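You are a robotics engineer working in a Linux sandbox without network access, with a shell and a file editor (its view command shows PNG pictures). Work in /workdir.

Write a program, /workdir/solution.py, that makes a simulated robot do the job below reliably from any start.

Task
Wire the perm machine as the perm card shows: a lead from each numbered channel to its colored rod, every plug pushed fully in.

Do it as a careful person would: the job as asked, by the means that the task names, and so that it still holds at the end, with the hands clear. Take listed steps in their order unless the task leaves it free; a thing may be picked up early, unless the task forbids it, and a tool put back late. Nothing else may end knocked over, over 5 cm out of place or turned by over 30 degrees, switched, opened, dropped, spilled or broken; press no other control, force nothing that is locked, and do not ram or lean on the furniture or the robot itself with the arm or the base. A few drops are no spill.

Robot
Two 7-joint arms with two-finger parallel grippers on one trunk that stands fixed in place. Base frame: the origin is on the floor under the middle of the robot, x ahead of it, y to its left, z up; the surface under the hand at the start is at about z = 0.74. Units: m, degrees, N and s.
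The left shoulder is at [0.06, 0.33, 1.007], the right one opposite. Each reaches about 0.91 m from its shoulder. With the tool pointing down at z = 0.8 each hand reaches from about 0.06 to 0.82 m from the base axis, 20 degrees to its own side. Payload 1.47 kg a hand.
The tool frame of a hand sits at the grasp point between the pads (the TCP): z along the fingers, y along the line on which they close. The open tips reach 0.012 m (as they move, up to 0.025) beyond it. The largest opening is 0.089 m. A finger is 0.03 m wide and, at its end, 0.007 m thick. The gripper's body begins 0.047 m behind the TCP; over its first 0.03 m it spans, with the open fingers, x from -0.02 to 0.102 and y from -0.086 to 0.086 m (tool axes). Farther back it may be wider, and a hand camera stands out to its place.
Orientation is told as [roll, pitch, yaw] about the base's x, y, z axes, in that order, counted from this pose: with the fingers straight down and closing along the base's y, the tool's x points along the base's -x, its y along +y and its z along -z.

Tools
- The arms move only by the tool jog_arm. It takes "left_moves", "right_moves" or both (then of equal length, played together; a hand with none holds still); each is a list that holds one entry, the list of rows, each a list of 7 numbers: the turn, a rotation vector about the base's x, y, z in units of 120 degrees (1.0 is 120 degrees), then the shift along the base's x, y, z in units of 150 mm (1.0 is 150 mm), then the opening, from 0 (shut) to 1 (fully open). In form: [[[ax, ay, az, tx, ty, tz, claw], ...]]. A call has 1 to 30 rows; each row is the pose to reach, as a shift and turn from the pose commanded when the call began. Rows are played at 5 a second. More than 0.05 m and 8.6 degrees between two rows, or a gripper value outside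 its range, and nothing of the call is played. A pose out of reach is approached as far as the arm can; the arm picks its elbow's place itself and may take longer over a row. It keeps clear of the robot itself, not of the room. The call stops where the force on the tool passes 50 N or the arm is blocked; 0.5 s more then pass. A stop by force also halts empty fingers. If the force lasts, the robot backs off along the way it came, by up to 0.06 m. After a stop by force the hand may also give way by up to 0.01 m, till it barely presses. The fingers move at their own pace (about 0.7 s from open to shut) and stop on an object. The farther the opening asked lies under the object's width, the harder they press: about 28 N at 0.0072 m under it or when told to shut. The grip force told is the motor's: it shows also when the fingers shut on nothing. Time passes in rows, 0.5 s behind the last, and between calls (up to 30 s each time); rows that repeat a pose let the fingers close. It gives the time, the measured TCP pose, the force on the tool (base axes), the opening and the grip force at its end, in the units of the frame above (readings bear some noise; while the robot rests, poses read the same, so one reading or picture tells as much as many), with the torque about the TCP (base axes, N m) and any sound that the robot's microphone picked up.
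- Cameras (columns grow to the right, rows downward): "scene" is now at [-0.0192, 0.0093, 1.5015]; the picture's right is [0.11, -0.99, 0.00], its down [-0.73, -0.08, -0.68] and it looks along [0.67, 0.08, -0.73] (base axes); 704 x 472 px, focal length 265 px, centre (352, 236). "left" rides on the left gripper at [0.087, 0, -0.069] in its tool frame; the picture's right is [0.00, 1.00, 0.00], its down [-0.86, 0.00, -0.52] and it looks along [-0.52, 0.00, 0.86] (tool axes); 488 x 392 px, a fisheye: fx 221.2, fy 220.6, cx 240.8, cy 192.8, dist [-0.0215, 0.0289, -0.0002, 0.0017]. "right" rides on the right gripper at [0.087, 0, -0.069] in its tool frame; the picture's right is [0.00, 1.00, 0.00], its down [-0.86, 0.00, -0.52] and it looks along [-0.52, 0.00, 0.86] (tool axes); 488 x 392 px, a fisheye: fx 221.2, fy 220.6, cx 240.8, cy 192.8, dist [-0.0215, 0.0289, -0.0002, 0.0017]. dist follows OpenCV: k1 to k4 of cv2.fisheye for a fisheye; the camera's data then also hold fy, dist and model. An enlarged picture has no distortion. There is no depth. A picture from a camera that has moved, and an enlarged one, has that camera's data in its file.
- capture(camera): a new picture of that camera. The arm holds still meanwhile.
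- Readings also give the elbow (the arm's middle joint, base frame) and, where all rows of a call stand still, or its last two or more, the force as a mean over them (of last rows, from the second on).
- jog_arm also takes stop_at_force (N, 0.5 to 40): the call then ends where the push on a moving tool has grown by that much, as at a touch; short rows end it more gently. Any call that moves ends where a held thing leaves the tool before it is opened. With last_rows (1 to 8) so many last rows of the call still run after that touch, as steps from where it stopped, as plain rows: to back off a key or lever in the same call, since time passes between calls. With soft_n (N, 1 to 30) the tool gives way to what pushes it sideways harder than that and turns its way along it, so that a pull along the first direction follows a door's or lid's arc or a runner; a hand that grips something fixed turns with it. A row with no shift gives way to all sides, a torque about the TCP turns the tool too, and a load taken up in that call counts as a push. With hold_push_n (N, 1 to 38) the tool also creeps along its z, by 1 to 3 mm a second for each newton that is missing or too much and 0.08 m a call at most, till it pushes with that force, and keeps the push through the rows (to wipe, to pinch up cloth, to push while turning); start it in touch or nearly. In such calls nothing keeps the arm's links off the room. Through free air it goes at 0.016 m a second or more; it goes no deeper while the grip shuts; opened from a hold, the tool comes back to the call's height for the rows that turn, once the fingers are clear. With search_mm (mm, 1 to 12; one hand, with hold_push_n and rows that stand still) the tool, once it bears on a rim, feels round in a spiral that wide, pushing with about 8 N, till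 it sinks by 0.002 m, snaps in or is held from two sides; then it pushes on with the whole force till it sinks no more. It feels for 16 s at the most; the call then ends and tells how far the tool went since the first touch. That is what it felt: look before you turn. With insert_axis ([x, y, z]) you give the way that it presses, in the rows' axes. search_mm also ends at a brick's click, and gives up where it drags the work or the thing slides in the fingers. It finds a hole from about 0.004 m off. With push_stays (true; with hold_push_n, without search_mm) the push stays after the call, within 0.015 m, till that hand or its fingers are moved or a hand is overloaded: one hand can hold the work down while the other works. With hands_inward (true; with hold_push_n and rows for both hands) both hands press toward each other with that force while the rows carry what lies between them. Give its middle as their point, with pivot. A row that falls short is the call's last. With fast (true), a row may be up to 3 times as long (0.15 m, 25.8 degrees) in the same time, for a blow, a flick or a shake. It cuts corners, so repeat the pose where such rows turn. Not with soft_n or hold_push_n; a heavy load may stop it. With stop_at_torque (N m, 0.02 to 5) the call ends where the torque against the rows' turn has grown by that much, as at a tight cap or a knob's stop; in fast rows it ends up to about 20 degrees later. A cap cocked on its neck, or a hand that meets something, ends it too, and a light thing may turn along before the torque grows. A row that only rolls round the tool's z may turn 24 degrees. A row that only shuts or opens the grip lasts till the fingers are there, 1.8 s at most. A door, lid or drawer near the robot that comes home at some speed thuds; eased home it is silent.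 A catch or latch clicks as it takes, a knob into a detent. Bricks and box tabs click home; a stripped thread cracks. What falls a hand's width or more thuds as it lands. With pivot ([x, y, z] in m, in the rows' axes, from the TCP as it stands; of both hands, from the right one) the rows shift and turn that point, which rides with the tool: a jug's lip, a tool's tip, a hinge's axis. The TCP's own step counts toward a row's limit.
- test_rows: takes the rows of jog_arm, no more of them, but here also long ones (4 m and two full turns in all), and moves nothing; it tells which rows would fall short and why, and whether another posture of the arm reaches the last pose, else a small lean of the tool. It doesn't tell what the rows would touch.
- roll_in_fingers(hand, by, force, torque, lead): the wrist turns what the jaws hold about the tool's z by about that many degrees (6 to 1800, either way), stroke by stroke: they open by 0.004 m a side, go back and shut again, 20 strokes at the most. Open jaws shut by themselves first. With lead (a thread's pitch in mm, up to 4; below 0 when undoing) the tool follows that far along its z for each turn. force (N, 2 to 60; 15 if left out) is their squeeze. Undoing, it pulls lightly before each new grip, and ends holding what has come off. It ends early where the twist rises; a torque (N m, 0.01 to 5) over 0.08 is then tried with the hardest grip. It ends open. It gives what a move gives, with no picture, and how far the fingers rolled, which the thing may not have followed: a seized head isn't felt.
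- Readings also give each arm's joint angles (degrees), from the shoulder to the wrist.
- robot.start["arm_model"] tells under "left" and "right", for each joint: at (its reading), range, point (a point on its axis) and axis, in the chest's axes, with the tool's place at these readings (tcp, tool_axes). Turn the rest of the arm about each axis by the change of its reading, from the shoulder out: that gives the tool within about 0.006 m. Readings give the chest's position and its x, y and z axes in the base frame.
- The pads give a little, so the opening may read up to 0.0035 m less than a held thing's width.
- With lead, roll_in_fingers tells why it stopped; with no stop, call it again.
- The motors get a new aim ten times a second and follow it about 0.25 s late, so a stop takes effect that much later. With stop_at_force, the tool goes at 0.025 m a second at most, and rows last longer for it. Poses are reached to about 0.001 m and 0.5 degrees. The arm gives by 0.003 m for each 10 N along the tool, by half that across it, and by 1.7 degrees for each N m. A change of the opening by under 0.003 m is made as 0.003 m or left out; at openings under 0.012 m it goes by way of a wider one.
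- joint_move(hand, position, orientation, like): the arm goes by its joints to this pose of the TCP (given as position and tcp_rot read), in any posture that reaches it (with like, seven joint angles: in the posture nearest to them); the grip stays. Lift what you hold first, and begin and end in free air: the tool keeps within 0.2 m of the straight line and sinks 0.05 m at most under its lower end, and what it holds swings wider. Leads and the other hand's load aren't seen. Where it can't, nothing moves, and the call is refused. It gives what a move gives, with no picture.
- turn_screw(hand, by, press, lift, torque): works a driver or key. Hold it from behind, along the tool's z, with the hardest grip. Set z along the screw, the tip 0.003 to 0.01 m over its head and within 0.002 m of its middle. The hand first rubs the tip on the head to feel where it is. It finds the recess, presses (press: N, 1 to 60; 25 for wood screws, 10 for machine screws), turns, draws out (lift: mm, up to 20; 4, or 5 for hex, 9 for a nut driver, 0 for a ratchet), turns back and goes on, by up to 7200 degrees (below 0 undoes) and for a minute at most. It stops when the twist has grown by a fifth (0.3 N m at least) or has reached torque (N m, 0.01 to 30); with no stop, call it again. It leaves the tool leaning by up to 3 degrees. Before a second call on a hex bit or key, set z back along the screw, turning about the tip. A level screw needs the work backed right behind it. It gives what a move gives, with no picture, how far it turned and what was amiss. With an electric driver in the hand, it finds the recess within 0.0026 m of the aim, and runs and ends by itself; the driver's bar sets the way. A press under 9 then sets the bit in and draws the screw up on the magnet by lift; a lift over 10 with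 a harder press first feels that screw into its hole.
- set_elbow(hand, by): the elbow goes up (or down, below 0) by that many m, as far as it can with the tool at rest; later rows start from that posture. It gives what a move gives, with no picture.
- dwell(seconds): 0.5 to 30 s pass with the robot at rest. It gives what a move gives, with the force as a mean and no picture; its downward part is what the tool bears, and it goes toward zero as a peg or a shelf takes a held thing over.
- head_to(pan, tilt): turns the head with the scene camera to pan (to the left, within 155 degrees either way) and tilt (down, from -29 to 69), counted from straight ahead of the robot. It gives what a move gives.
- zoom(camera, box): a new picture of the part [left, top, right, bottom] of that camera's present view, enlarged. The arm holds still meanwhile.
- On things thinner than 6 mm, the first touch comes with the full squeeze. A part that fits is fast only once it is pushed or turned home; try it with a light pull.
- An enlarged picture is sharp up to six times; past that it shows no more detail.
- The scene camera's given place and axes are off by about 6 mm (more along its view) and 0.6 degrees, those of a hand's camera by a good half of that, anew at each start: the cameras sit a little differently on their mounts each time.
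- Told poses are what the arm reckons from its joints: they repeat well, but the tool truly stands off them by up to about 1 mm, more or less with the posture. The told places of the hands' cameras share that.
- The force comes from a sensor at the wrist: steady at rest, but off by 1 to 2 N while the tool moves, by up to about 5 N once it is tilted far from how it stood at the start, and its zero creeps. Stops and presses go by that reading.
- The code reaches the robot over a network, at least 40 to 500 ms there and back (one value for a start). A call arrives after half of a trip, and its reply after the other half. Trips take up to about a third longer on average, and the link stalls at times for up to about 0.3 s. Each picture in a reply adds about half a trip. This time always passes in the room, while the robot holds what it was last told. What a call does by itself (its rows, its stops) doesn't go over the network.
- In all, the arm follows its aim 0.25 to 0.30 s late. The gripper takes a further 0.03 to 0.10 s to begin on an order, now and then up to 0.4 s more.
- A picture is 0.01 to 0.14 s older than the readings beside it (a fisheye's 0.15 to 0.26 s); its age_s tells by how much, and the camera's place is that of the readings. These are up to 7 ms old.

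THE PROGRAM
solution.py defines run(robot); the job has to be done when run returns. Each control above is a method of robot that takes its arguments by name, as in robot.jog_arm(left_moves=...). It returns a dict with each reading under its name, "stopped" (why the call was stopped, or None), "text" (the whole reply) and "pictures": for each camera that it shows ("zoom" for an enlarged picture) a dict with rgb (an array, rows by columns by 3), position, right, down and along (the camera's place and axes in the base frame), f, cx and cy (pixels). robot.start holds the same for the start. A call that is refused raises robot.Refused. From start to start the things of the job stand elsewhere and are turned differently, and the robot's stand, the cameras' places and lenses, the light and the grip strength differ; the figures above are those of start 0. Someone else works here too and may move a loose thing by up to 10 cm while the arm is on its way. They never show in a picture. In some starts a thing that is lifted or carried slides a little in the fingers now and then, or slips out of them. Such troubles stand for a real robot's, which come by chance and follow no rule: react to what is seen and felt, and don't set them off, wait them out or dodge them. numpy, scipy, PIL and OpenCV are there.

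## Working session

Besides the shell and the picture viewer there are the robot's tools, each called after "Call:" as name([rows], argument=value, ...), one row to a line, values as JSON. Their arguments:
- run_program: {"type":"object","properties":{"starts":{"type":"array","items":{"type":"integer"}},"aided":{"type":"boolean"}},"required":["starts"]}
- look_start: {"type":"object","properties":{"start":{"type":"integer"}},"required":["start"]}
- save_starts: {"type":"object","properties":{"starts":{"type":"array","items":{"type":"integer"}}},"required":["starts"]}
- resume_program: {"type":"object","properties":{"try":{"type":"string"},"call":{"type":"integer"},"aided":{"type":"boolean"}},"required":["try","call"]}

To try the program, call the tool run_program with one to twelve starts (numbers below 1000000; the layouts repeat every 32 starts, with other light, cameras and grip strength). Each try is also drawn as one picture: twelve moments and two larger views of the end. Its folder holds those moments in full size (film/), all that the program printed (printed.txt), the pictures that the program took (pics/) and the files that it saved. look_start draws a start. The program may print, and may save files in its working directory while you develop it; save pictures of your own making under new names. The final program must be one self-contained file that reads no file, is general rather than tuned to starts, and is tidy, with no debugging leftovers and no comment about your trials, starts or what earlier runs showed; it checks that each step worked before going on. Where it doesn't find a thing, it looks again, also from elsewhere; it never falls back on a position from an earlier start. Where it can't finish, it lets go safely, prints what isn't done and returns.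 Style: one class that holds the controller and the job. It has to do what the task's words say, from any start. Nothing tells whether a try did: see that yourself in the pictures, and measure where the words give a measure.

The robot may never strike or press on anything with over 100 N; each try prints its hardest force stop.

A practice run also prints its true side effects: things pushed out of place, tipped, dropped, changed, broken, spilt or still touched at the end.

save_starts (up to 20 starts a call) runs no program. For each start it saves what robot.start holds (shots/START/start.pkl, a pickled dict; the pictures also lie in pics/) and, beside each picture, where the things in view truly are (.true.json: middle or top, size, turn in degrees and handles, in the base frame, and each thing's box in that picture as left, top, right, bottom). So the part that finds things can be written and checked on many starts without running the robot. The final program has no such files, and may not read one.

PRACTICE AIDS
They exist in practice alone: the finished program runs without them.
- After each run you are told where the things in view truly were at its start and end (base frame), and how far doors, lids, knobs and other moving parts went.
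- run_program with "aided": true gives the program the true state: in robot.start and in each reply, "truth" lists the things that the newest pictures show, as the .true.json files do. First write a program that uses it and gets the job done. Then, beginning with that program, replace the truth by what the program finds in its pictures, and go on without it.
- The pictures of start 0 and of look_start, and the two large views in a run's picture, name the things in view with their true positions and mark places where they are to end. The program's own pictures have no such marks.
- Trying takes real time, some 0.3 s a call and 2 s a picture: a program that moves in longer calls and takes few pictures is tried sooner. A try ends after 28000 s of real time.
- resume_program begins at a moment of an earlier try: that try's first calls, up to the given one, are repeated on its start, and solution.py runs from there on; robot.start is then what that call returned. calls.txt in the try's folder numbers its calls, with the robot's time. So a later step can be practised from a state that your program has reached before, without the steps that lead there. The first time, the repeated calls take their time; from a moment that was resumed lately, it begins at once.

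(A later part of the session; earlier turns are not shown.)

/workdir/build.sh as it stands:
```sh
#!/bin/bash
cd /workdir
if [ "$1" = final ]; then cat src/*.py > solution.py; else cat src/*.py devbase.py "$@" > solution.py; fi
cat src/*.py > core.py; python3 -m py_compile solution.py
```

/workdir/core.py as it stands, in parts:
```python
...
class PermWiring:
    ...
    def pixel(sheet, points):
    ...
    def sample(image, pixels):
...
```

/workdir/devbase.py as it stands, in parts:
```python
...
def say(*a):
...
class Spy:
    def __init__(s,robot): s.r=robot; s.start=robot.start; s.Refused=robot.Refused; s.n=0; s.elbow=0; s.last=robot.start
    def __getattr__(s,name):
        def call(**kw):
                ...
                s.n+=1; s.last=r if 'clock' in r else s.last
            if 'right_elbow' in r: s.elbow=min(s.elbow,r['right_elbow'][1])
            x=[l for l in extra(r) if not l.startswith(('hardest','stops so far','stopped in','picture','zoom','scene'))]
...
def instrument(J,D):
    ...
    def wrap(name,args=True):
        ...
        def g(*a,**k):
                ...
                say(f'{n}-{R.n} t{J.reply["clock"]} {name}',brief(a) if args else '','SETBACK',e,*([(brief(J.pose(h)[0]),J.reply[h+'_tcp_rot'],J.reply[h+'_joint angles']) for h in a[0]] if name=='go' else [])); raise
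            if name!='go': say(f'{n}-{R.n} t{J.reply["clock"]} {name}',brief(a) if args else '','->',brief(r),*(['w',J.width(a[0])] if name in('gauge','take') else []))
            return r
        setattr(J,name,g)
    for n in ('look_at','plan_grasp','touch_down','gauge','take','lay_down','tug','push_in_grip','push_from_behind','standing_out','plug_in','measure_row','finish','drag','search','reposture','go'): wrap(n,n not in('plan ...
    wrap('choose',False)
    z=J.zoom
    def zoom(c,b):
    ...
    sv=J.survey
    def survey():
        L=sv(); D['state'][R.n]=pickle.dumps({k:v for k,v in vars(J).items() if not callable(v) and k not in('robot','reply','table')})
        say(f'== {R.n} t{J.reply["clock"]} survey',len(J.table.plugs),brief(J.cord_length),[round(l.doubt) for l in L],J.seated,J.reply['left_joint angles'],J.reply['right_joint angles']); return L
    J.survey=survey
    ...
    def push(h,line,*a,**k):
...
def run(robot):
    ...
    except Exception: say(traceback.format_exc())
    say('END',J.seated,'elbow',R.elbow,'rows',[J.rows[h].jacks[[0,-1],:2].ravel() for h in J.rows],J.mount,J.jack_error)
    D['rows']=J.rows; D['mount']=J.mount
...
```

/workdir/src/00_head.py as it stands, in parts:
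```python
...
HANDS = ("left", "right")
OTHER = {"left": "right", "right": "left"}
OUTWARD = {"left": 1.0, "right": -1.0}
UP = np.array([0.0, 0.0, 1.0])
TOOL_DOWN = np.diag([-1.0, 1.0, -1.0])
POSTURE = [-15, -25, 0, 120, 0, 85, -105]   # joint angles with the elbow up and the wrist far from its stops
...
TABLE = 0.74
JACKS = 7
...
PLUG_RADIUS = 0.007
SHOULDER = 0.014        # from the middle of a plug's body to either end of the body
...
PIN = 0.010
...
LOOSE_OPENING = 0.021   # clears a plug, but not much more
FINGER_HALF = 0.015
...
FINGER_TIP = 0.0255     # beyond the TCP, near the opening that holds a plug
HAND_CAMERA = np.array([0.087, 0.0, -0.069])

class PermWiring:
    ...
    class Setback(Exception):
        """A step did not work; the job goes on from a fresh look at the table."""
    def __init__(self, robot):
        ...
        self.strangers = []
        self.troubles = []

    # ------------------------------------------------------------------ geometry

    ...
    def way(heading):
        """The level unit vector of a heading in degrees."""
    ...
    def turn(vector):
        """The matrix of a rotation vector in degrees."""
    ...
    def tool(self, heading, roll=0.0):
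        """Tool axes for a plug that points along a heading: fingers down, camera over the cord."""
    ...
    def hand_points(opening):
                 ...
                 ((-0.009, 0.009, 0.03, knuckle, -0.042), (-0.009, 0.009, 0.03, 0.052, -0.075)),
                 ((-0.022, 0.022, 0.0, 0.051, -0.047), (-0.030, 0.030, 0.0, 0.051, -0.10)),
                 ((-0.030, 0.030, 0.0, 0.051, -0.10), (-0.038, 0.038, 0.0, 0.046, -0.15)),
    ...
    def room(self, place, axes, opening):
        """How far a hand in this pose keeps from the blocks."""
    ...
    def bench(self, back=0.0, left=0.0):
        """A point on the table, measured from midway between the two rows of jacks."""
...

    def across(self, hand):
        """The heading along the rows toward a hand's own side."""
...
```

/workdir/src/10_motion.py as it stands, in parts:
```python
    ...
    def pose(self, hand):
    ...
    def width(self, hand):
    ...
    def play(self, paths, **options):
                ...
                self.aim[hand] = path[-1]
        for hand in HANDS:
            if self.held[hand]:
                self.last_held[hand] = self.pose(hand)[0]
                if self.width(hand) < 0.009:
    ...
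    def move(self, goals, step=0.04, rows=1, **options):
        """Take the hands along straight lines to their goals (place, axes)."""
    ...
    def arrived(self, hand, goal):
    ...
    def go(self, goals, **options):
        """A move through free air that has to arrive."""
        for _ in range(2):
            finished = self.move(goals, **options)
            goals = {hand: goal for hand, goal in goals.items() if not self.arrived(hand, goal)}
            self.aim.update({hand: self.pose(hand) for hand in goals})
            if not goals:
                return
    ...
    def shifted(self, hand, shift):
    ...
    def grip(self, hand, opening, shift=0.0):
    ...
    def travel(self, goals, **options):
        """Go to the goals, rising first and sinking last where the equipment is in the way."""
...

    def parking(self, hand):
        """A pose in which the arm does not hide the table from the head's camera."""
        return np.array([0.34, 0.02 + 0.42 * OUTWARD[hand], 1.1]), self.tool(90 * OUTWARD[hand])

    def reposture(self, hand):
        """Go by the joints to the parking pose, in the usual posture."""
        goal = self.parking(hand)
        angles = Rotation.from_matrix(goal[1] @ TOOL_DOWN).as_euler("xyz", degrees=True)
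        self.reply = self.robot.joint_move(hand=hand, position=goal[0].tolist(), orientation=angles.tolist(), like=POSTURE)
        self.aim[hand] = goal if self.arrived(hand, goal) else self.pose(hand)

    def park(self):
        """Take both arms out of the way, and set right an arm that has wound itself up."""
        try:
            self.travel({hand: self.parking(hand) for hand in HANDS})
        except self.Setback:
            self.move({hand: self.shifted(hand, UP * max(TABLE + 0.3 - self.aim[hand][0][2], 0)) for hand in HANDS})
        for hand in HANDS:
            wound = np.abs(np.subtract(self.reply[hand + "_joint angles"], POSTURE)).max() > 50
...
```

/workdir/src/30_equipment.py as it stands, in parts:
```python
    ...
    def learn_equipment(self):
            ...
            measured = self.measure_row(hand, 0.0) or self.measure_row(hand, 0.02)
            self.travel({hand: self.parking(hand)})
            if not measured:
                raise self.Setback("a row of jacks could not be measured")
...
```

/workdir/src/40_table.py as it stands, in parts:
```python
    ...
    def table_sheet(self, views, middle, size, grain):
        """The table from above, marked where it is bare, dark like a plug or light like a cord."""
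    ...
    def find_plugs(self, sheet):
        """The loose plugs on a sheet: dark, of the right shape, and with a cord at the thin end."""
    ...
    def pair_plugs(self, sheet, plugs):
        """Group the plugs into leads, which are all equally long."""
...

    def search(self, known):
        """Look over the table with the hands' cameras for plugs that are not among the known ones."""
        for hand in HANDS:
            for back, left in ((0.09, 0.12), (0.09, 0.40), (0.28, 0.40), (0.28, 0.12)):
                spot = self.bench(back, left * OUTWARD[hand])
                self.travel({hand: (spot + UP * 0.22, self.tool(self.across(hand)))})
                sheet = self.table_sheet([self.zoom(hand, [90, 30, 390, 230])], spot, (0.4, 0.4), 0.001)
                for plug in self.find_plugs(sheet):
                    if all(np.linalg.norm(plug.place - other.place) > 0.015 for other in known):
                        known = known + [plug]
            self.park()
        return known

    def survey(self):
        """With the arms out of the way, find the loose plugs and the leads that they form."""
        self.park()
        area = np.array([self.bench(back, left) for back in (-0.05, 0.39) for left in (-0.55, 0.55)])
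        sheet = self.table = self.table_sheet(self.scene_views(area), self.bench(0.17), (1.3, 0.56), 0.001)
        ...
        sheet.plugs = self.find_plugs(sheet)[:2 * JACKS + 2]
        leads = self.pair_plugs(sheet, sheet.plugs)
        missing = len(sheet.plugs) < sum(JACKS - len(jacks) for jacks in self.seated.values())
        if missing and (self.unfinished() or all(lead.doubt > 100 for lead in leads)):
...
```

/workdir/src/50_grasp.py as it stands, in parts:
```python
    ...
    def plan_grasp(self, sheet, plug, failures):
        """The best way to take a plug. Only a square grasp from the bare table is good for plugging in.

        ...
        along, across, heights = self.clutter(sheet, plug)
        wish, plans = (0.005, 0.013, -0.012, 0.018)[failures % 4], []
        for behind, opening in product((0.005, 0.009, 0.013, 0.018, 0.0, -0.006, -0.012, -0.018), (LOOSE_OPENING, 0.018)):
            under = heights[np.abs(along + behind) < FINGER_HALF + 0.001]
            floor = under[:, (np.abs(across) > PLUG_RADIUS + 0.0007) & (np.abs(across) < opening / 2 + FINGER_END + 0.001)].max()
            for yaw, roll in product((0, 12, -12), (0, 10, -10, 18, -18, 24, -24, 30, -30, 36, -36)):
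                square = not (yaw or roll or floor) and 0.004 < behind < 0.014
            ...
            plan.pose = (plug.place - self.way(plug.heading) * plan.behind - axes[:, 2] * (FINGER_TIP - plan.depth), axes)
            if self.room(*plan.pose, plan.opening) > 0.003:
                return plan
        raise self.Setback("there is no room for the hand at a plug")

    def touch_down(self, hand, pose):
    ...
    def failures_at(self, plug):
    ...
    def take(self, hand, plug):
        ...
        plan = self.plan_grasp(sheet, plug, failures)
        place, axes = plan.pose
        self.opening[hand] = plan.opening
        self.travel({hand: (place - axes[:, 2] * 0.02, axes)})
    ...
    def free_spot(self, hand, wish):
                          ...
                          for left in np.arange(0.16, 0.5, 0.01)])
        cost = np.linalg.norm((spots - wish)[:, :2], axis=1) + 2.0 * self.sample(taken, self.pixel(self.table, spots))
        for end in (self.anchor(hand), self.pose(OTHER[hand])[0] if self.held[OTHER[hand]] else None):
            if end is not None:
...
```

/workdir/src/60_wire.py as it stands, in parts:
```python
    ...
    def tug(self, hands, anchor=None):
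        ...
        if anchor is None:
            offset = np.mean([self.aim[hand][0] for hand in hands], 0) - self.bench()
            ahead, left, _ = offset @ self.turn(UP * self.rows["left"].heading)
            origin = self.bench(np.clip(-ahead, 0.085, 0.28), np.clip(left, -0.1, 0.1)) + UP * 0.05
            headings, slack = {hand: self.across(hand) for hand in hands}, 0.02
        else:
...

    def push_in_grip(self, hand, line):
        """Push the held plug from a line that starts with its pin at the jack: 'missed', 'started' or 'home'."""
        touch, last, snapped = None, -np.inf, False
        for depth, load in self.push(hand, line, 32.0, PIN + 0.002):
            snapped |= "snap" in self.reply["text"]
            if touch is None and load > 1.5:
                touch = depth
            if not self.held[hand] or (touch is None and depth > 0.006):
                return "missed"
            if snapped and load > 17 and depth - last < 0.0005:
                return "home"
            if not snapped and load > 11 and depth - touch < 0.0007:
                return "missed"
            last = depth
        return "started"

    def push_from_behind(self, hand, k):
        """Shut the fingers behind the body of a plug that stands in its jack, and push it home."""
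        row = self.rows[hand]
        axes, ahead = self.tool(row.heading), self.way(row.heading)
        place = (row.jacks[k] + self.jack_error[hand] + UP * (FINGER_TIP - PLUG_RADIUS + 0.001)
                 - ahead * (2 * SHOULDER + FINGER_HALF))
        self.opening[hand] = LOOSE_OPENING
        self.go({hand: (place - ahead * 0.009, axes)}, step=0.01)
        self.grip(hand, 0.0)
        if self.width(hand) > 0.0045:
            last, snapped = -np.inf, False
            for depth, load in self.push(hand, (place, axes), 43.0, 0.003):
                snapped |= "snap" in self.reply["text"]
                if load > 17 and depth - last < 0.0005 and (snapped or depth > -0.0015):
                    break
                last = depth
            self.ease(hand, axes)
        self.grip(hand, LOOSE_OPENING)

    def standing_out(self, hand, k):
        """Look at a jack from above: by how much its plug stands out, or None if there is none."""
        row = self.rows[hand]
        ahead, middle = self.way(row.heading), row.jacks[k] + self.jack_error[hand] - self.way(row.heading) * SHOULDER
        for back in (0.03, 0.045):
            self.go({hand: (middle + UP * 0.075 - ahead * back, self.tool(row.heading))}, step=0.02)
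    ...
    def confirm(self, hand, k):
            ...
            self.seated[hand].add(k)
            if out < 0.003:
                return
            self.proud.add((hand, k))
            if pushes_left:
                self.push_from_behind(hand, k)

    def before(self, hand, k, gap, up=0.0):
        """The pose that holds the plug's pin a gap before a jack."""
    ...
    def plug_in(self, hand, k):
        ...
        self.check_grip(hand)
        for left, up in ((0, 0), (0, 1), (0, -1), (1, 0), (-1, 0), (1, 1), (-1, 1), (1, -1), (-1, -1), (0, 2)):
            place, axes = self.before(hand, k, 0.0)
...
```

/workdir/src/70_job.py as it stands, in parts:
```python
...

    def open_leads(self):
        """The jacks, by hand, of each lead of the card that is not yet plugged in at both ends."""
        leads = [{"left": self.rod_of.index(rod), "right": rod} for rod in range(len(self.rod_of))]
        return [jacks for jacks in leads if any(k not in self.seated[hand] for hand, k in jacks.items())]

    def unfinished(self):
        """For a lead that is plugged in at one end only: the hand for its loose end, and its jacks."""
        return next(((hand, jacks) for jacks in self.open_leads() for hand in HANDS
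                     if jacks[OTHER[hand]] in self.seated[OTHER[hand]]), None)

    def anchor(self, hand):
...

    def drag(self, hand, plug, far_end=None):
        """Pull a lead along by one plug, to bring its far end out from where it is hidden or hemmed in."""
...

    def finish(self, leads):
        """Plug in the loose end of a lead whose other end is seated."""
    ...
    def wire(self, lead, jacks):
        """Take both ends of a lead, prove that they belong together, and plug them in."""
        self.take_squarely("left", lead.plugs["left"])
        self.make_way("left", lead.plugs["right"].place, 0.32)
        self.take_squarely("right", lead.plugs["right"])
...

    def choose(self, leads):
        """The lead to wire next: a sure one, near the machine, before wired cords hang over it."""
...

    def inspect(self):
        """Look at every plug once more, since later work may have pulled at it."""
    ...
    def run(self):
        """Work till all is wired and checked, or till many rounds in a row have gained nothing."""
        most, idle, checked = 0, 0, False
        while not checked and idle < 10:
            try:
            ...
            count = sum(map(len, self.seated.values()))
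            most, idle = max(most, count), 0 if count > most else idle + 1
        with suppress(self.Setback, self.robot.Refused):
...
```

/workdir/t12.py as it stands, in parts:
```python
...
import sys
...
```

View /workdir/pics/a.png

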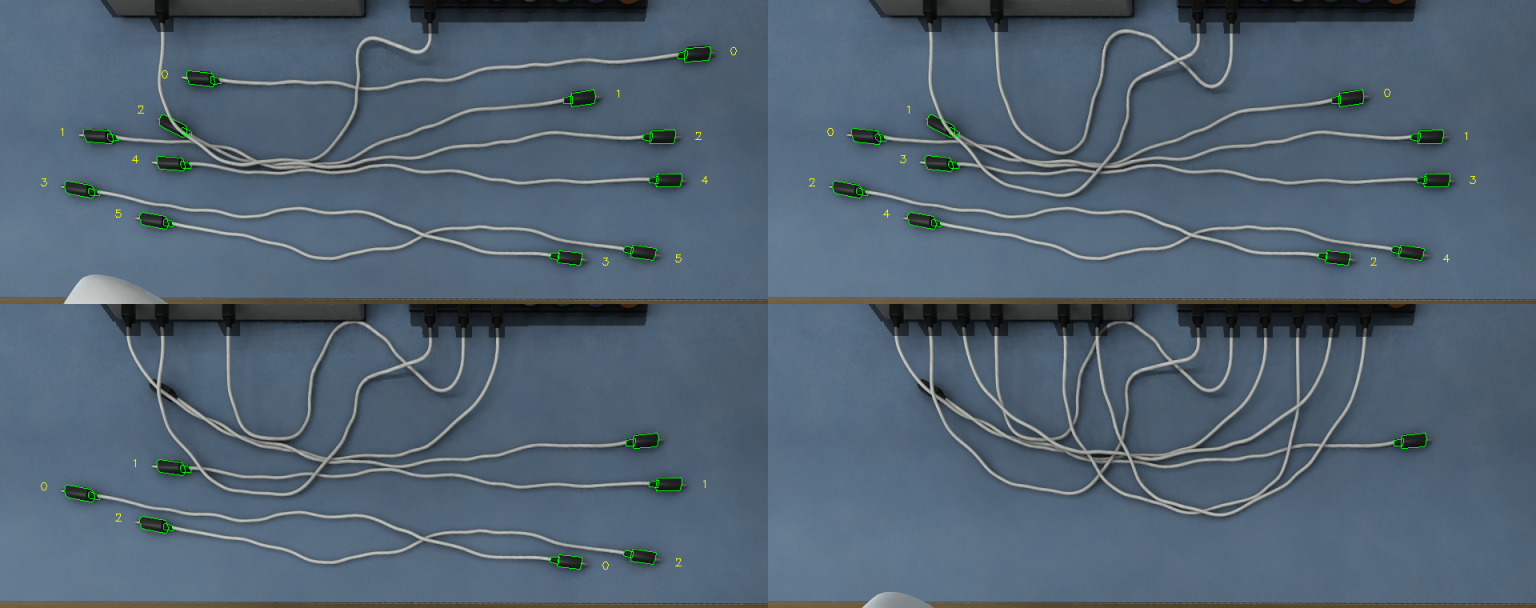

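View /workdir/pics/b.png

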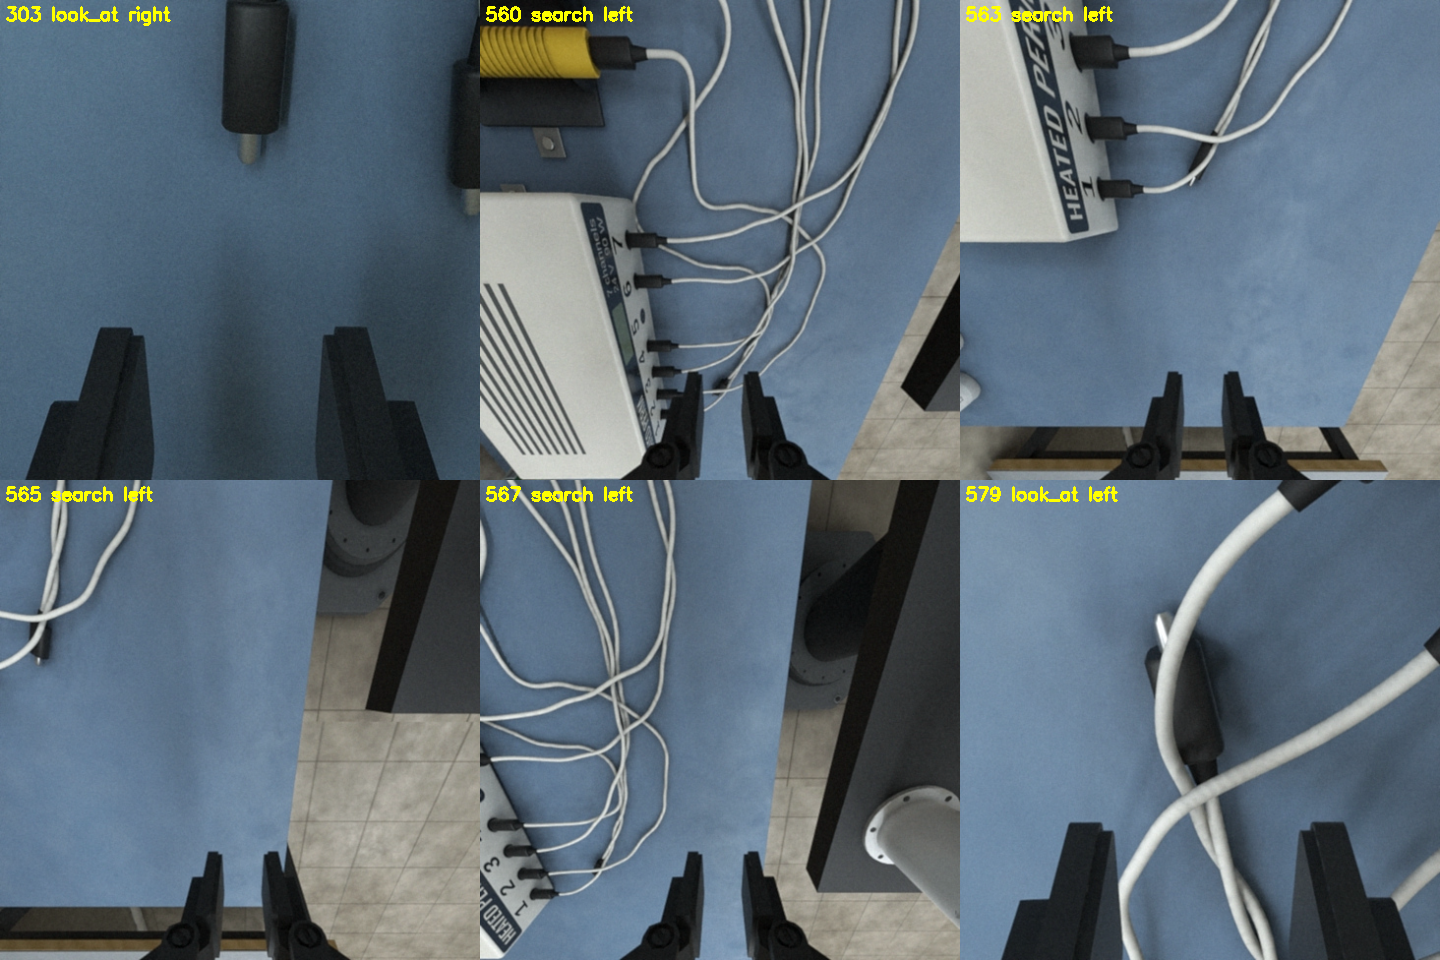

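```bash
cd /workdir && ./short.sh runs/023_start3 | grep -v -E "push left|push_from_behind|force .*grip|standing_out|started" | head -80; grep '^==' runs/023_start3/log.txt | cut -d' ' -f2 | tr '\n' ' '
```

```text
40 58 163 253 326 390 471 534 544 563 583 599 618 632 648 667 677 ./short.sh: line 3: syntax error near unexpected token `('
./short.sh: line 3: `grep -v -E 'heard: snap|\['hardest|touch_down|look_at.*img|choose|plug_in .*None|measure_row.*True|PRINT Setback' $1/log.txt | grep -v -E "plan_grasp.*square=True.*floor=0 |take .* -> True|tug .*True|push_in_grip.*home|force [0-9]+ \['tug'|gauge .* -> -?(0.00[01][0-9]*|[0-9.]+e-[0-9]+) w 0.0137|standing_out .* -> (-.*|0.000.*|0.001[0-6]?|[0-9.]+e-[0-9]+)$|push (left|right) .*S.* w 0.0137|reposture" | sed -E 's/ w (0.[0-9]+) \[-?[0-9.]+(, -?[0-9.]+){6}\]/ w \1/; s/(\}\}) \[.*/\1/; s/\[\([0-9.,-]+\) R\]//; s/,0.7470\)/)/g; s/ score=[0-9.]+//g' | cut -c1-${2:-170}'
```

```bash
cd /workdir && sed -i "s/\\\\\['hardest|//" short.sh && ./short.sh runs/023_start3 | grep -v -E "hardest|push left|push_from_behind|force .*grip|standing_out|started|gauge" | head -70; python3 t11.py runs/023_start3 40 163 326 534 >/dev/null
```

```text
== 40 t41.0 survey 14 0.576 [7, 4, 46, 7, 6, 7, 19] {'left': set(), 'right': set()} [-7.8, -34.6, -9.3, 125.6, -5.3, 88.6, -105.3] [-12.3, -36.3, -1.1, 127.2, -0.8, 89.0,
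42-42 t52.1 plan_grasp  -> {square=False behind=0.005 floor=0 roll=-30 heading=94.71 opening=0.021 depth=-0.002021}
40-45 t58.5 take [left {place=(0.5309,0.1484) heading=92.88}] SETBACK the fingers landed on something
47-49 t65.4 go [{ [(0.3400,-0.4000,1.1000) R]}] SETBACK the left hand did not get where it was sent ('(0.3407,0.4424,1.1017)', [0.0, 0.0, 90.0], [10.7, -37.2, -21.6, 124.
== 58 t67.9 survey 14 0.576 [8, 4, 47, 7, 6, 7, 19] {'left': set(), 'right': set()} [-17.8, -33.9, -2.5, 125.6, -1.4, 88.3, -109.8] [-12.2, -36.4, -1.2, 127.2, -0.8, 89.0
60-60 t78.5 plan_grasp  -> {square=False behind=0.005 floor=0.004 roll=-10 heading=88.97 opening=0.021 depth=-3.944e-05}
58-66 t89.0 take [left {place=(0.5069,0.2335) heading=86.29}] -> False w 0.0136
66-70 t96.9 lay_down [left] -> {place=(0.4611,0.2259) heading=89.77}
79-79 t109.0 plan_grasp  -> {square=False behind=0.005 floor=0 roll=10 heading=-87.1 opening=0.021 depth=0.004022}
77-84 t118.3 take [right {place=(0.5209,-0.3861) heading=-88.29}] -> False w 0.0139
84-88 t126.3 lay_down [right] -> {place=(0.4789,-0.3342) heading=-89.95}
   !!STOP 136 stopped in row 1 (left hand): the arm was blocked; the commanded pose is now the measured one
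   push right -0.7/0 1.0/2 2.8/4 4.5/9 6.3/10 7.9/10S 9.2/14 9.3/21 off [-1.4  0.1] w 0.0136
== 163 t206.8 survey 12 0.576 [298, 10, 7, 5, 6, 18] {'left': {1}, 'right': {0}}
172-172 t227.2 plan_grasp  -> {square=False behind=0.005 floor=0.004 roll=0 heading=-141 opening=0.021 depth=0.003}
170-176 t235.4 take [right {place=(0.3197,-0.2468) heading=-138.8}] -> False w 0.0136
176-180 t244.6 lay_down [right] -> {place=(0.4343,-0.2340) heading=-89.95}
   push right -1.7/0 0.6/1 1.3/3 2.8/6 3.3/8 4.8/12 7.7/11S 8.8/16 9.0/23 off [-0.7  0.1] w 0.0136
== 253 t323.3 survey 10 0.576 [300, 5, 5, 7, 7] {'left': {1, 3}, 'right': {0, 1}}
   push right -1.4/-0 -0.0/1 1.3/3 3.1/5 3.8/8 6.5/9 8.6/11S 8.7/18 off [ 0.  -0.1] w 0.0136
== 326 t415.4 survey 8 0.576 [300, 5, 5, 5] {'left': {0, 1, 3}, 'right': {0, 1, 2}}
   push right -1.8/0 0.4/1 1.5/3 3.2/6 3.8/10 4.7/13 8.7/13S 9.2/20 9.2/25 off [-0.   0.1] w 0.0136
== 390 t494.0 survey 6 0.576 [300, 8, 8] {'left': {0, 1, 3, 5}, 'right': {0, 1, 2, 3}}
   push right -1.2/-0 0.2/3 1.4/4 2.3/9 3.3/13 4.4/18 4.7/21 8.5/20S 8.7/25 off [ 0.1 -0.1] w 0.0136
== 471 t589.5 survey 4 0.576 [300, 10] {'left': {0, 1, 2, 3, 5}, 'right': {0, 1, 2, 3, 4}}
   push right -0.9/0 0.1/3 1.8/6 2.4/9 3.3/12 4.2/16 8.7/15S 8.8/22 off [-0.2  0. ] w 0.0136
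== 534 t666.3 survey 2 0.576 [300] {'left': {0, 1, 2, 3, 5, 6}, 'right': {0, 1, 2, 3, 4, 5}}
534-536 t675.0 look_at [left {place=(0.5304,0.1481) heading=93.46}] SETBACK a plug was not where the head had seen it
534-536 t675.0 take [left {place=(0.5304,0.1481) heading=93.46}] SETBACK a plug was not where the head had seen it
== 544 t679.3 survey 2 0.576 [300] {'left': {0, 1, 2, 3, 5, 6}, 'right': {0, 1, 2, 3, 4, 5}}
551-555 t706.3 lay_down [right (0.2792,-0.4988,0.7405)] -> {place=(0.3182,-0.5036) heading=-89.95}
544-555 t706.3 drag [right {place=(0.5770,-0.4696) heading=-76.27} {place=(0.5304,0.1481) heading=93.41}] -> None
== 563 t708.8 survey 2 0.576 [6] {'left': {0, 1, 2, 3, 5, 6}, 'right': {0, 1, 2, 3, 4, 5}}
566-566 t718.8 plan_grasp  -> {square=False behind=0.005 floor=0 roll=-30 heading=75.14 opening=0.021 depth=-0.002021}
   !!STOP 572 stopped in row 3 (left hand): the held thing left the tool; the commanded pose is now the measured one
563-573 t731.5 take [left {place=(0.5311,0.0747) heading=74}] SETBACK a plug slipped out of the fingers
== 583 t738.3 survey 2 0.576 [6] {'left': {0, 1, 2, 3, 5, 6}, 'right': {0, 1, 2, 3, 4, 5}}
585-585 t746.7 plan_grasp  -> {square=False behind=0.013 floor=0 roll=-30 heading=75.65 opening=0.021 depth=-0.002021}
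583-589 t755.0 take [left {place=(0.5331,0.0740) heading=75.33}] SETBACK the fingers did not close on a plug
== 599 t762.1 survey 2 0.576 [6] {'left': {0, 1, 2, 3, 5, 6}, 'right': {0, 1, 2, 3, 4, 5}}
606-610 t786.8 lay_down [right (0.2580,-0.5533,0.7400)] -> {place=(0.2780,-0.5634) heading=-89.95}
599-610 t786.8 drag [right {place=(0.3179,-0.5044) heading=-93.26} {place=(0.5379,0.0726) heading=73.26}] -> None
== 618 t789.4 survey 2 0.576 [13] {'left': {0, 1, 2, 3, 5, 6}, 'right': {0, 1, 2, 3, 4, 5}}
620-620 t797.9 plan_grasp  -> {square=False behind=0.005 floor=0.014 roll=-30 heading=65.01 opening=0.021 depth=-0.00664}
618-622 t803.2 take [left {place=(0.5139,0.0069) heading=63.76}] SETBACK the fingers landed on something
== 632 t810.5 survey 2 0.576 [15] {'left': {0, 1, 2, 3, 5, 6}, 'right': {0, 1, 2, 3, 4, 5}}
634-634 t819.6 plan_grasp  -> {square=False behind=0.013 floor=0.014 roll=-30 heading=64.96 opening=0.021 depth=-0.00664}
632-637 t825.6 take [left {place=(0.5139,0.0071) heading=64.03}] SETBACK the fingers landed on something
== 648 t835.0 survey 2 0.576 [13] {'left': {0, 1, 2, 3, 5, 6}, 'right': {0, 1, 2, 3, 4, 5}}
655-659 t859.0 lay_down [right (0.2580,-0.5533,0.7400)] -> {place=(0.3181,-0.5336) heading=-89.95}
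648-659 t859.0 drag [right {place=(0.2784,-0.5638) heading=-88.68} {place=(0.5139,0.0071) heading=63.84}] -> None
== 667 t861.4 survey 2 0.576 [6] {'left': {0, 1, 2, 3, 5, 6}, 'right': {0, 1, 2, 3, 4, 5}}
669-669 t870.1 plan_grasp  SETBACK there is no room for the hand at a plug
667-669 t870.1 take [left {place=(0.5219,0.0265) heading=73.79}] SETBACK there is no room for the hand at a plug
== 677 t874.8 survey 2 0.576 [6] {'left': {0, 1, 2, 3, 5, 6}, 'right': {0, 1, 2, 3, 4, 5}}
679-679 t883.0 plan_grasp  -> {square=False behind=0.018 floor=0.004 roll=-36 heading=78.85 opening=0.018 depth=-0.007916}
677-683 t891.3 take [left {place=(0.5219,0.0265) heading=73.77}] SETBACK the fingers did not close on a plug
PRINT Not done: channel 5 is not wired to rod 7 from the left.
END {'left': {0, 1, 2, 3, 5, 6}, 'right': {0, 1, 2, 3, 4, 5}} elbow -0.473 rows [array([ 0.5603,  0.2248,  0.5593, -0.0154]), array([ 0.5599, -0.1337,  0.5602, -0.3737])]
```

View /workdir/pics/a.png

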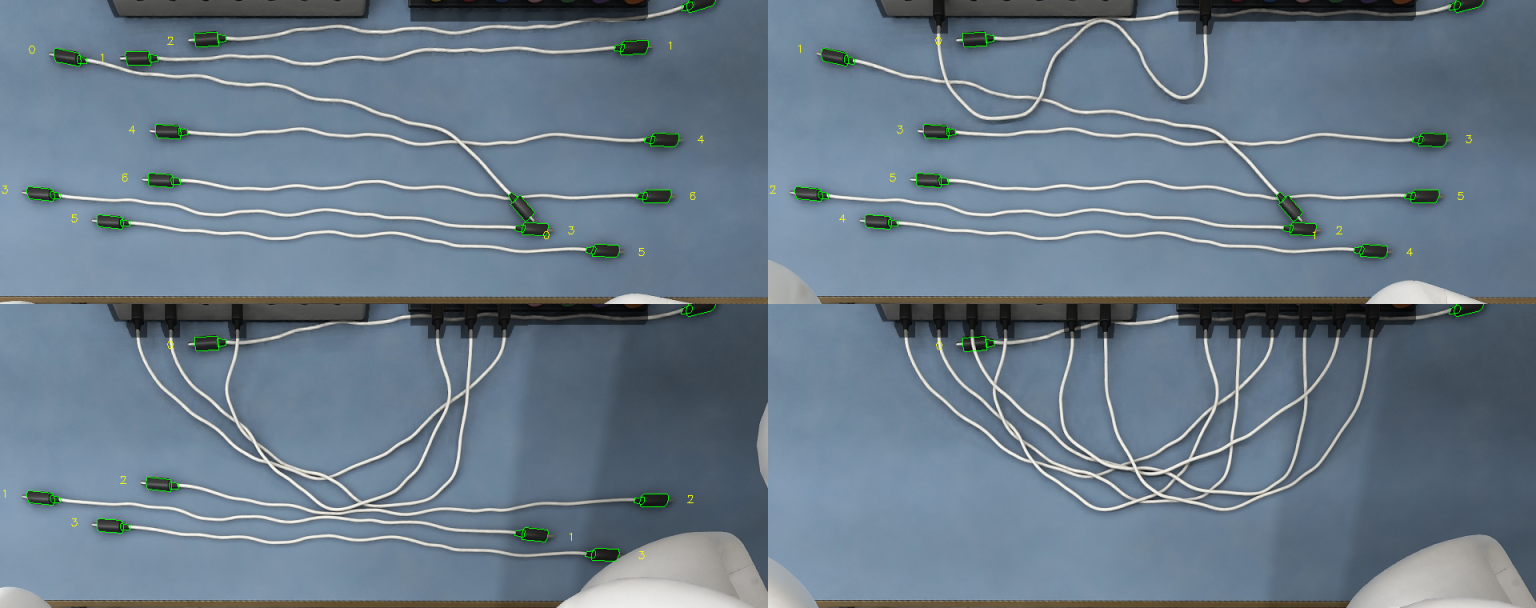

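```bash
cd /workdir && cat > ed.py <<'E'
def sub(p,a,b):
    p='/workdir/src/'+p; s=open(p).read(); assert s.count(a)==1,(p,a,s.count(a)); open(p,'w').write(s.replace(a,b))
def span(p,a,b,new):
    p='/workdir/src/'+p; s=open(p).read(); i=s.index(a); j=s.index(b,i) if b else len(s); open(p,'w').write(s[:i]+new+s[j:])
E
python3 - <<'E'
from ed import *
p='00_head.py'
sub(p,"HAND_CAMERA =","HAND_BACK = 0.022       # the gripper's body stands out this far on the side away from the camera\nHAND_CAMERA =")
sub(p,"((-0.022, 0.022, 0.0, 0.051, -0.047)","((-HAND_BACK, HAND_BACK, 0.0, 0.051, -0.047)")
sub(p,'''    def across(self''','''    def on_bench(self, points):
        """The back and left measures of points, as bench() takes them."""
        local = (points - self.bench()) @ self.turn(UP * self.rows["left"].heading)
        return -local[..., 0], local[..., 1]

    def burial(self, points, jacks=None):
        """How deep points lie within the area that cords wired to some jacks (by hand), or to all, hang over."""
        back, left = self.on_bench(points)
        depth = 0.25 - back
        for hand in HANDS:
            served = self.rows[hand].jacks[list(jacks[hand] if jacks else range(JACKS))]
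            edge = (self.on_bench(served)[1] * OUTWARD[hand]).max() + 0.04 - 0.8 * np.maximum(back - 0.1, 0)
            depth = np.minimum(depth, edge - left * OUTWARD[hand])
        return depth

    def across(self''')
sub(p,"        self.troubles = []\n","        self.troubles = []\n        self.idle = 0\n")

p='10_motion.py'
sub(p,'''            finished = self.move(goals, **options)
''','''            finished = self.move(goals, **options)
            if finished and not all(self.arrived(hand, goal) for hand, goal in goals.items()):
                self.move(goals, rows=3)
''')
span(p,'    def parking',None,'''    def parking(self, hand):
        """A pose in which the arm does not hide the table from the head's camera."""
        return np.array([0.34, 0.02 + 0.42 * OUTWARD[hand], 1.1]), self.tool(90 * OUTWARD[hand])

    def park(self, hands=HANDS):
        """Raise the hands and take them out of the way by the joints, which also keeps the elbows in."""
        lifts = {hand: TABLE + 0.22 - self.aim[hand][0][2] for hand in hands}
        if max(lifts.values()) > 0.001:
            self.move({hand: self.shifted(hand, UP * lift - self.way(0) * 0.2 * lift * (self.aim[hand][0][0] > 0.45))
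                       for hand, lift in lifts.items() if lift > 0})
        for hand in hands:
            goal = self.parking(hand)
            if not self.arrived(hand, goal):
                angles = Rotation.from_matrix(goal[1] @ TOOL_DOWN).as_euler("xyz", degrees=True)
                self.reply = self.robot.joint_move(hand=hand, position=goal[0].tolist(),
                                                   orientation=angles.tolist(), like=POSTURE)
                self.aim[hand] = goal if self.arrived(hand, goal) else self.pose(hand)
''')

p='30_equipment.py'
sub(p,"        for hand in HANDS:\n            self.reposture(hand)\n","        self.park()\n")
sub(p,"            self.travel({hand: self.parking(hand)})\n","            self.park()\n")

p='40_table.py'
span(p,"    def search(self","    def survey",'''    def search(self, known):
        """Look over the table with the hands' cameras for plugs that are not among the known ones."""
        top, found = np.float32(cv2.erode(np.uint8(self.table.top), np.ones((61, 61)), borderValue=0)), []
        for hand in HANDS:
            for back, left in ((0.1, 0.18), (0.1, 0.42), (0.26, 0.42), (0.26, 0.18)):
                spot = self.bench(back, left * OUTWARD[hand])
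                self.travel({hand: (spot + UP * 0.22, self.tool(self.across(hand)))})
                sheet = self.table_sheet([self.zoom(hand, [130, 10, 350, 230])], spot, (0.4, 0.4), 0.001)
                found += [plug for plug in self.find_plugs(sheet) if self.on_bench(plug.place)[0] > 0
                          and self.sample(top, self.pixel(self.table, plug.place[None]))[0] > 0.5]
            self.park()
        for plug in sorted(found, key=lambda plug: -plug.score):
            if all(np.linalg.norm(plug.place - other.place) > 0.02 for other in known):
                known = known + [plug]
        return known

''')
span(p,"        missing = len(sheet.plugs)",None,'''        loose = sum(JACKS - len(jacks) for jacks in self.seated.values())
        if len(sheet.plugs) < loose and (self.unfinished() or not sheet.plugs):
            sheet.plugs = self.search(sheet.plugs)[:loose]
        return self.pair_plugs(sheet, sheet.plugs)
''')
sub(p,"        leads = self.pair_plugs(sheet, sheet.plugs)\n","")

p='50_grasp.py'
sub(p,'''"""The best way to take a plug. Only''','''"""The best way to take a plug, or None. Only''')
sub(p,"(0.005, 0.013, -0.012, 0.018)[failures % 4]","(0.0105, 0.0075, -0.012, 0.018)[failures % 4]")
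sub(p,"        for behind, opening in product((0.005, 0.009, 0.013, 0.018, 0.0, -0.006, -0.012, -0.018), (LOOSE_OPENING, 0.018)):",
      "        for behind, opening in product((0.018, 0.013, 0.0105, 0.0075, 0.0, -0.006, -0.012, -0.018), (LOOSE_OPENING, 0.018)):")
sub(p,"(0, 10, -10, 18, -18, 24, -24, 30, -30, 36, -36)","(0, 10, -10, 17, -17, 24, -24)")
sub(p,'''            if self.room(*plan.pose, plan.opening) > 0.003:
                return plan
        raise self.Setback("there is no room for the hand at a plug")
''','''            if plan.depth > -0.001 and self.room(*plan.pose, plan.opening) > 0.003:
                return plan
        return None
''')
sub(p,'''        place, axes = plan.pose
''','''        if not plan:
            raise self.Setback("there is no room for the hand at a plug")
        place, axes = plan.pose
''')
sub(p,'''        cost = np.linalg.norm((spots - wish)[:, :2], axis=1) + 2.0 * self.sample(taken, self.pixel(self.table, spots))
''','''        cost = (np.linalg.norm((spots - wish)[:, :2], axis=1) + 2 * self.sample(taken, self.pixel(self.table, spots))
                + 2 * np.maximum(self.burial(spots) + 0.015, 0))
''')

p='60_wire.py'
sub(p,'''            offset = np.mean([self.aim[hand][0] for hand in hands], 0) - self.bench()
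            ahead, left, _ = offset @ self.turn(UP * self.rows["left"].heading)
            origin = self.bench(np.clip(-ahead, 0.085, 0.28), np.clip(left, -0.1, 0.1)) + UP * 0.05
''','''            back, left = self.on_bench(np.mean([self.aim[hand][0] for hand in hands], 0))
            origin = self.bench(np.clip(back, 0.085, 0.28), np.clip(left, -0.1, 0.1)) + UP * 0.05
''')
span(p,"    def push_in_grip","    def standing_out",'''    def push_in_grip(self, hand, line):
        """Push the held plug from a line that starts with its pin at the jack.

        Tells how far it got: 'missed', 'started', 'snapped' or 'home'.
        """
        touch, last, snapped = None, -np.inf, False
        end = PIN + min(0.002, SHOULDER - self.held[hand].middle[0] - HAND_BACK)
        for depth, load in self.push(hand, line, 32.0, end):
            snapped |= "snap" in self.reply["text"]
            if touch is None and load > 1.5:
                touch = depth
            if not self.held[hand] or (touch is None and depth > 0.006):
                return "missed"
            if snapped and load > 17 and depth - last < 0.0005:
                return "home"
            if not snapped and load > 11 and depth - touch < 0.0007:
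                return "missed"
            last = depth
        return "snapped" if snapped else "started"

    def push_from_behind(self, hand, k, snapped):
        """Shut the fingers behind the body of a plug that stands in its jack, and push it home."""
        row = self.rows[hand]
        axes, ahead = self.tool(row.heading), self.way(row.heading)
        place = (row.jacks[k] + self.jack_error[hand] + UP * (FINGER_TIP - PLUG_RADIUS + 0.001)
                 - ahead * (2 * SHOULDER + FINGER_HALF))
        self.opening[hand] = LOOSE_OPENING
        self.go({hand: (place - ahead * 0.009, axes)}, step=0.01)
        self.grip(hand, 0.0)
        if self.width(hand) > 0.0045:
            last = -np.inf
            for depth, load in self.push(hand, (place, axes), 43.0, 0.003):
                snapped |= "snap" in self.reply["text"]
                if load > 20 and depth - last < 0.0005 and (snapped or depth > -0.0015):
                    break
                last = depth
            self.ease(hand, axes)
        self.grip(hand, LOOSE_OPENING)

''')
sub(p,"            if out < 0.003:\n","            if out < (0.002 if pushes_left == 2 else 0.003):\n")
sub(p,"                self.push_from_behind(hand, k)\n\n    def before","                self.push_from_behind(hand, k, snapped=out < 0.0045 and pushes_left == 2)\n\n    def before")
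sub(p,"            self.push_from_behind(hand, k)\n        self.confirm","            self.push_from_behind(hand, k, snapped=result == \"snapped\")\n        self.confirm")
sub(p,"((0, 0), (0, 1), (0, -1), (1, 0), (-1, 0), (1, 1), (-1, 1), (1, -1), (-1, -1), (0, 2))","((0, 0), (0, -1), (0, 1), (1, 0), (-1, 0), (0, -2), (1, -1), (-1, -1), (1, 1), (-1, 1))")

p='70_job.py'
span(p,"    def open_leads","    def unfinished",'''    def open_leads(self):
        """The jacks, by hand, of each lead of the card that is not yet plugged in at both ends.

        Inner ones come first, so that wired cords cover as little of the table as can be.
        """
        leads = [{"left": k, "right": rod} for k, rod in enumerate(self.rod_of)]
        return sorted((jacks for jacks in leads if any(k not in self.seated[hand] for hand, k in jacks.items())),
                      key=lambda jacks: max(JACKS - 0.5 - jacks["left"], jacks["right"]))

''')
span(p,"    def drag(","    def finish",'''    def drag(self, hand, plug):
        """Lift one plug high over the front of the table, which draws out a hidden or hemmed-in far end."""
        self.take(hand, plug)
        foot = self.bench(0.32, (0.12, 0.3)[self.idle % 2] * OUTWARD[hand])
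        foot[0] = max(foot[0], 0.3)
        self.travel({hand: (foot + UP * 0.12, self.tool(self.across(hand)))}, step=0.02)
        self.move({hand: self.shifted(hand, UP * 0.36)}, step=0.02, stop_at_force=5.0)
        if not self.held[hand]:
            raise self.Setback("a plug slipped out of the fingers")
        self.lay_down(hand, self.bench(0.2, 0.46 * OUTWARD[hand]))

''')
sub(p,'''        self.take_squarely("left", lead.plugs["left"])
''','''        if not self.take("left", lead.plugs["left"]):
            self.lay_down("left")
            return
''')
span(p,"    def choose","    def inspect",'''    def urgency(self, lead):
        """A lead is wired early if it lies near the machine, and above all where wired cords will hang."""
        places = np.array([plug.place for plug in lead.plugs.values()])
        return 2 * max(*self.burial(places), 0) - self.on_bench(places)[0].min() - 0.0002 * lead.doubt

    def free_up(self, lead):
        """Draw a lead out by its other end if one plug cannot be taken; tells whether that was needed."""
        for hand, plug in lead.plugs.items():
            if self.failures_at(plug) % 3 == 2 or not self.plan_grasp(self.table, plug, 0):
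                self.troubles.append(plug.place)
                self.drag(OTHER[hand], lead.plugs[OTHER[hand]])
                return True
        return False

    def advance(self):
        """Look at the table and take the job one step further."""
        leads = sorted(self.survey(), key=self.urgency, reverse=True)
        if self.unfinished():
            return self.finish(leads)
        odd = [plug for plug in self.table.plugs if not any(plug is end for lead in leads for end in lead.plugs.values())]
        if odd and (not leads or self.idle < 2):
            plug = min(odd, key=self.failures_at)
            return self.drag(HANDS[int(self.on_bench(plug.place)[1] < 0)], plug)
        if not leads:
            raise self.Setback("no loose lead was found")
        if self.idle > 7:
            leads = leads[self.idle % len(leads):]
        jacks = self.open_leads()[0]
        served = {hand: self.seated[hand] | {k} for hand, k in jacks.items()}
        for lead, hand in product(leads[1:] if self.idle < 5 else [], HANDS):
            if self.burial(lead.plugs[hand].place, served) > 0.01:
                if not self.free_up(lead):
                    self.take(hand, lead.plugs[hand])
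                    self.lay_down(hand)
                return None
        return self.free_up(leads[0]) or self.wire(leads[0], jacks)

''')
sub(p,"            self.travel({hand: self.parking(hand)})\n","            self.park([hand])\n")
sub(p,"        most, idle, checked = 0, 0, False\n        while not checked and idle < 10:","        most, checked = 0, False\n        while not checked and self.idle < 14:")
sub(p,"most, idle = max(most, count), 0 if count > most else idle + 1","most, self.idle = max(most, count), 0 if count > most else self.idle + 1")
p='../devbase.py'
sub(p,"'reposture',","")
sub(p,"    wrap('choose',False)\n","")
sub(p,"for n in ('look_at','plan_grasp',","for n in ('wire','look_at','plan_grasp',")
sub(p,"if name!='go': say(","if name!='go' and not (name=='plan_grasp' and a[0] is J.table and r): say(")
sub(p,"s.elbow=min(s.elbow,r['right_elbow'][1])","s.elbow=min(s.elbow,r['right_elbow'][1]); s.j1=min(s.j1,r['right_joint angles'][0])")
sub(p,"s.elbow=0;","s.elbow=0; s.j1=0;")
sub(p,"'elbow',R.elbow,","'elbow',R.elbow,'j1',R.j1,")
sub(p,",J.seated,J.reply['left_joint angles'],J.reply['right_joint angles']); return L",",[(round(J.urgency(l),2)) for l in L],J.seated); return L")
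E
sed -i 's/touch_down|look_at/ wire .*None|touch_down|look_at/' short.sh
./build.sh && python3 t11.py runs/023_start3 40
```

```text
40 14 [10, 5, 46, 8, 6, 7, 18] [np.float32(0.9), np.float32(0.89), np.float32(0.88), np.float32(0.85), np.float32(0.86), np.float32(0.84), np.float32(0.84), np.float32(0.86), np.float32(0.87), np.float32(0.89), np.float32(0.84), np.float32(0.79), np.float32(0.77), np.float32(0.74)]
```

```bash
cd /workdir && python3 - <<'E'
from ed import *
span('10_motion.py',"            if not self.arrived(hand, goal):\n                angles",None,'''            if self.arrived(hand, goal):
                continue
            angles = Rotation.from_matrix(goal[1] @ TOOL_DOWN).as_euler("xyz", degrees=True)
            try:
                self.reply = self.robot.joint_move(hand=hand, position=goal[0].tolist(),
                                                   orientation=angles.tolist(), like=POSTURE)
            except self.robot.Refused:
                self.travel({hand: goal})
            self.aim[hand] = goal if self.arrived(hand, goal) else self.pose(hand)
''')
E
./build.sh
```

```text
(no output)
```

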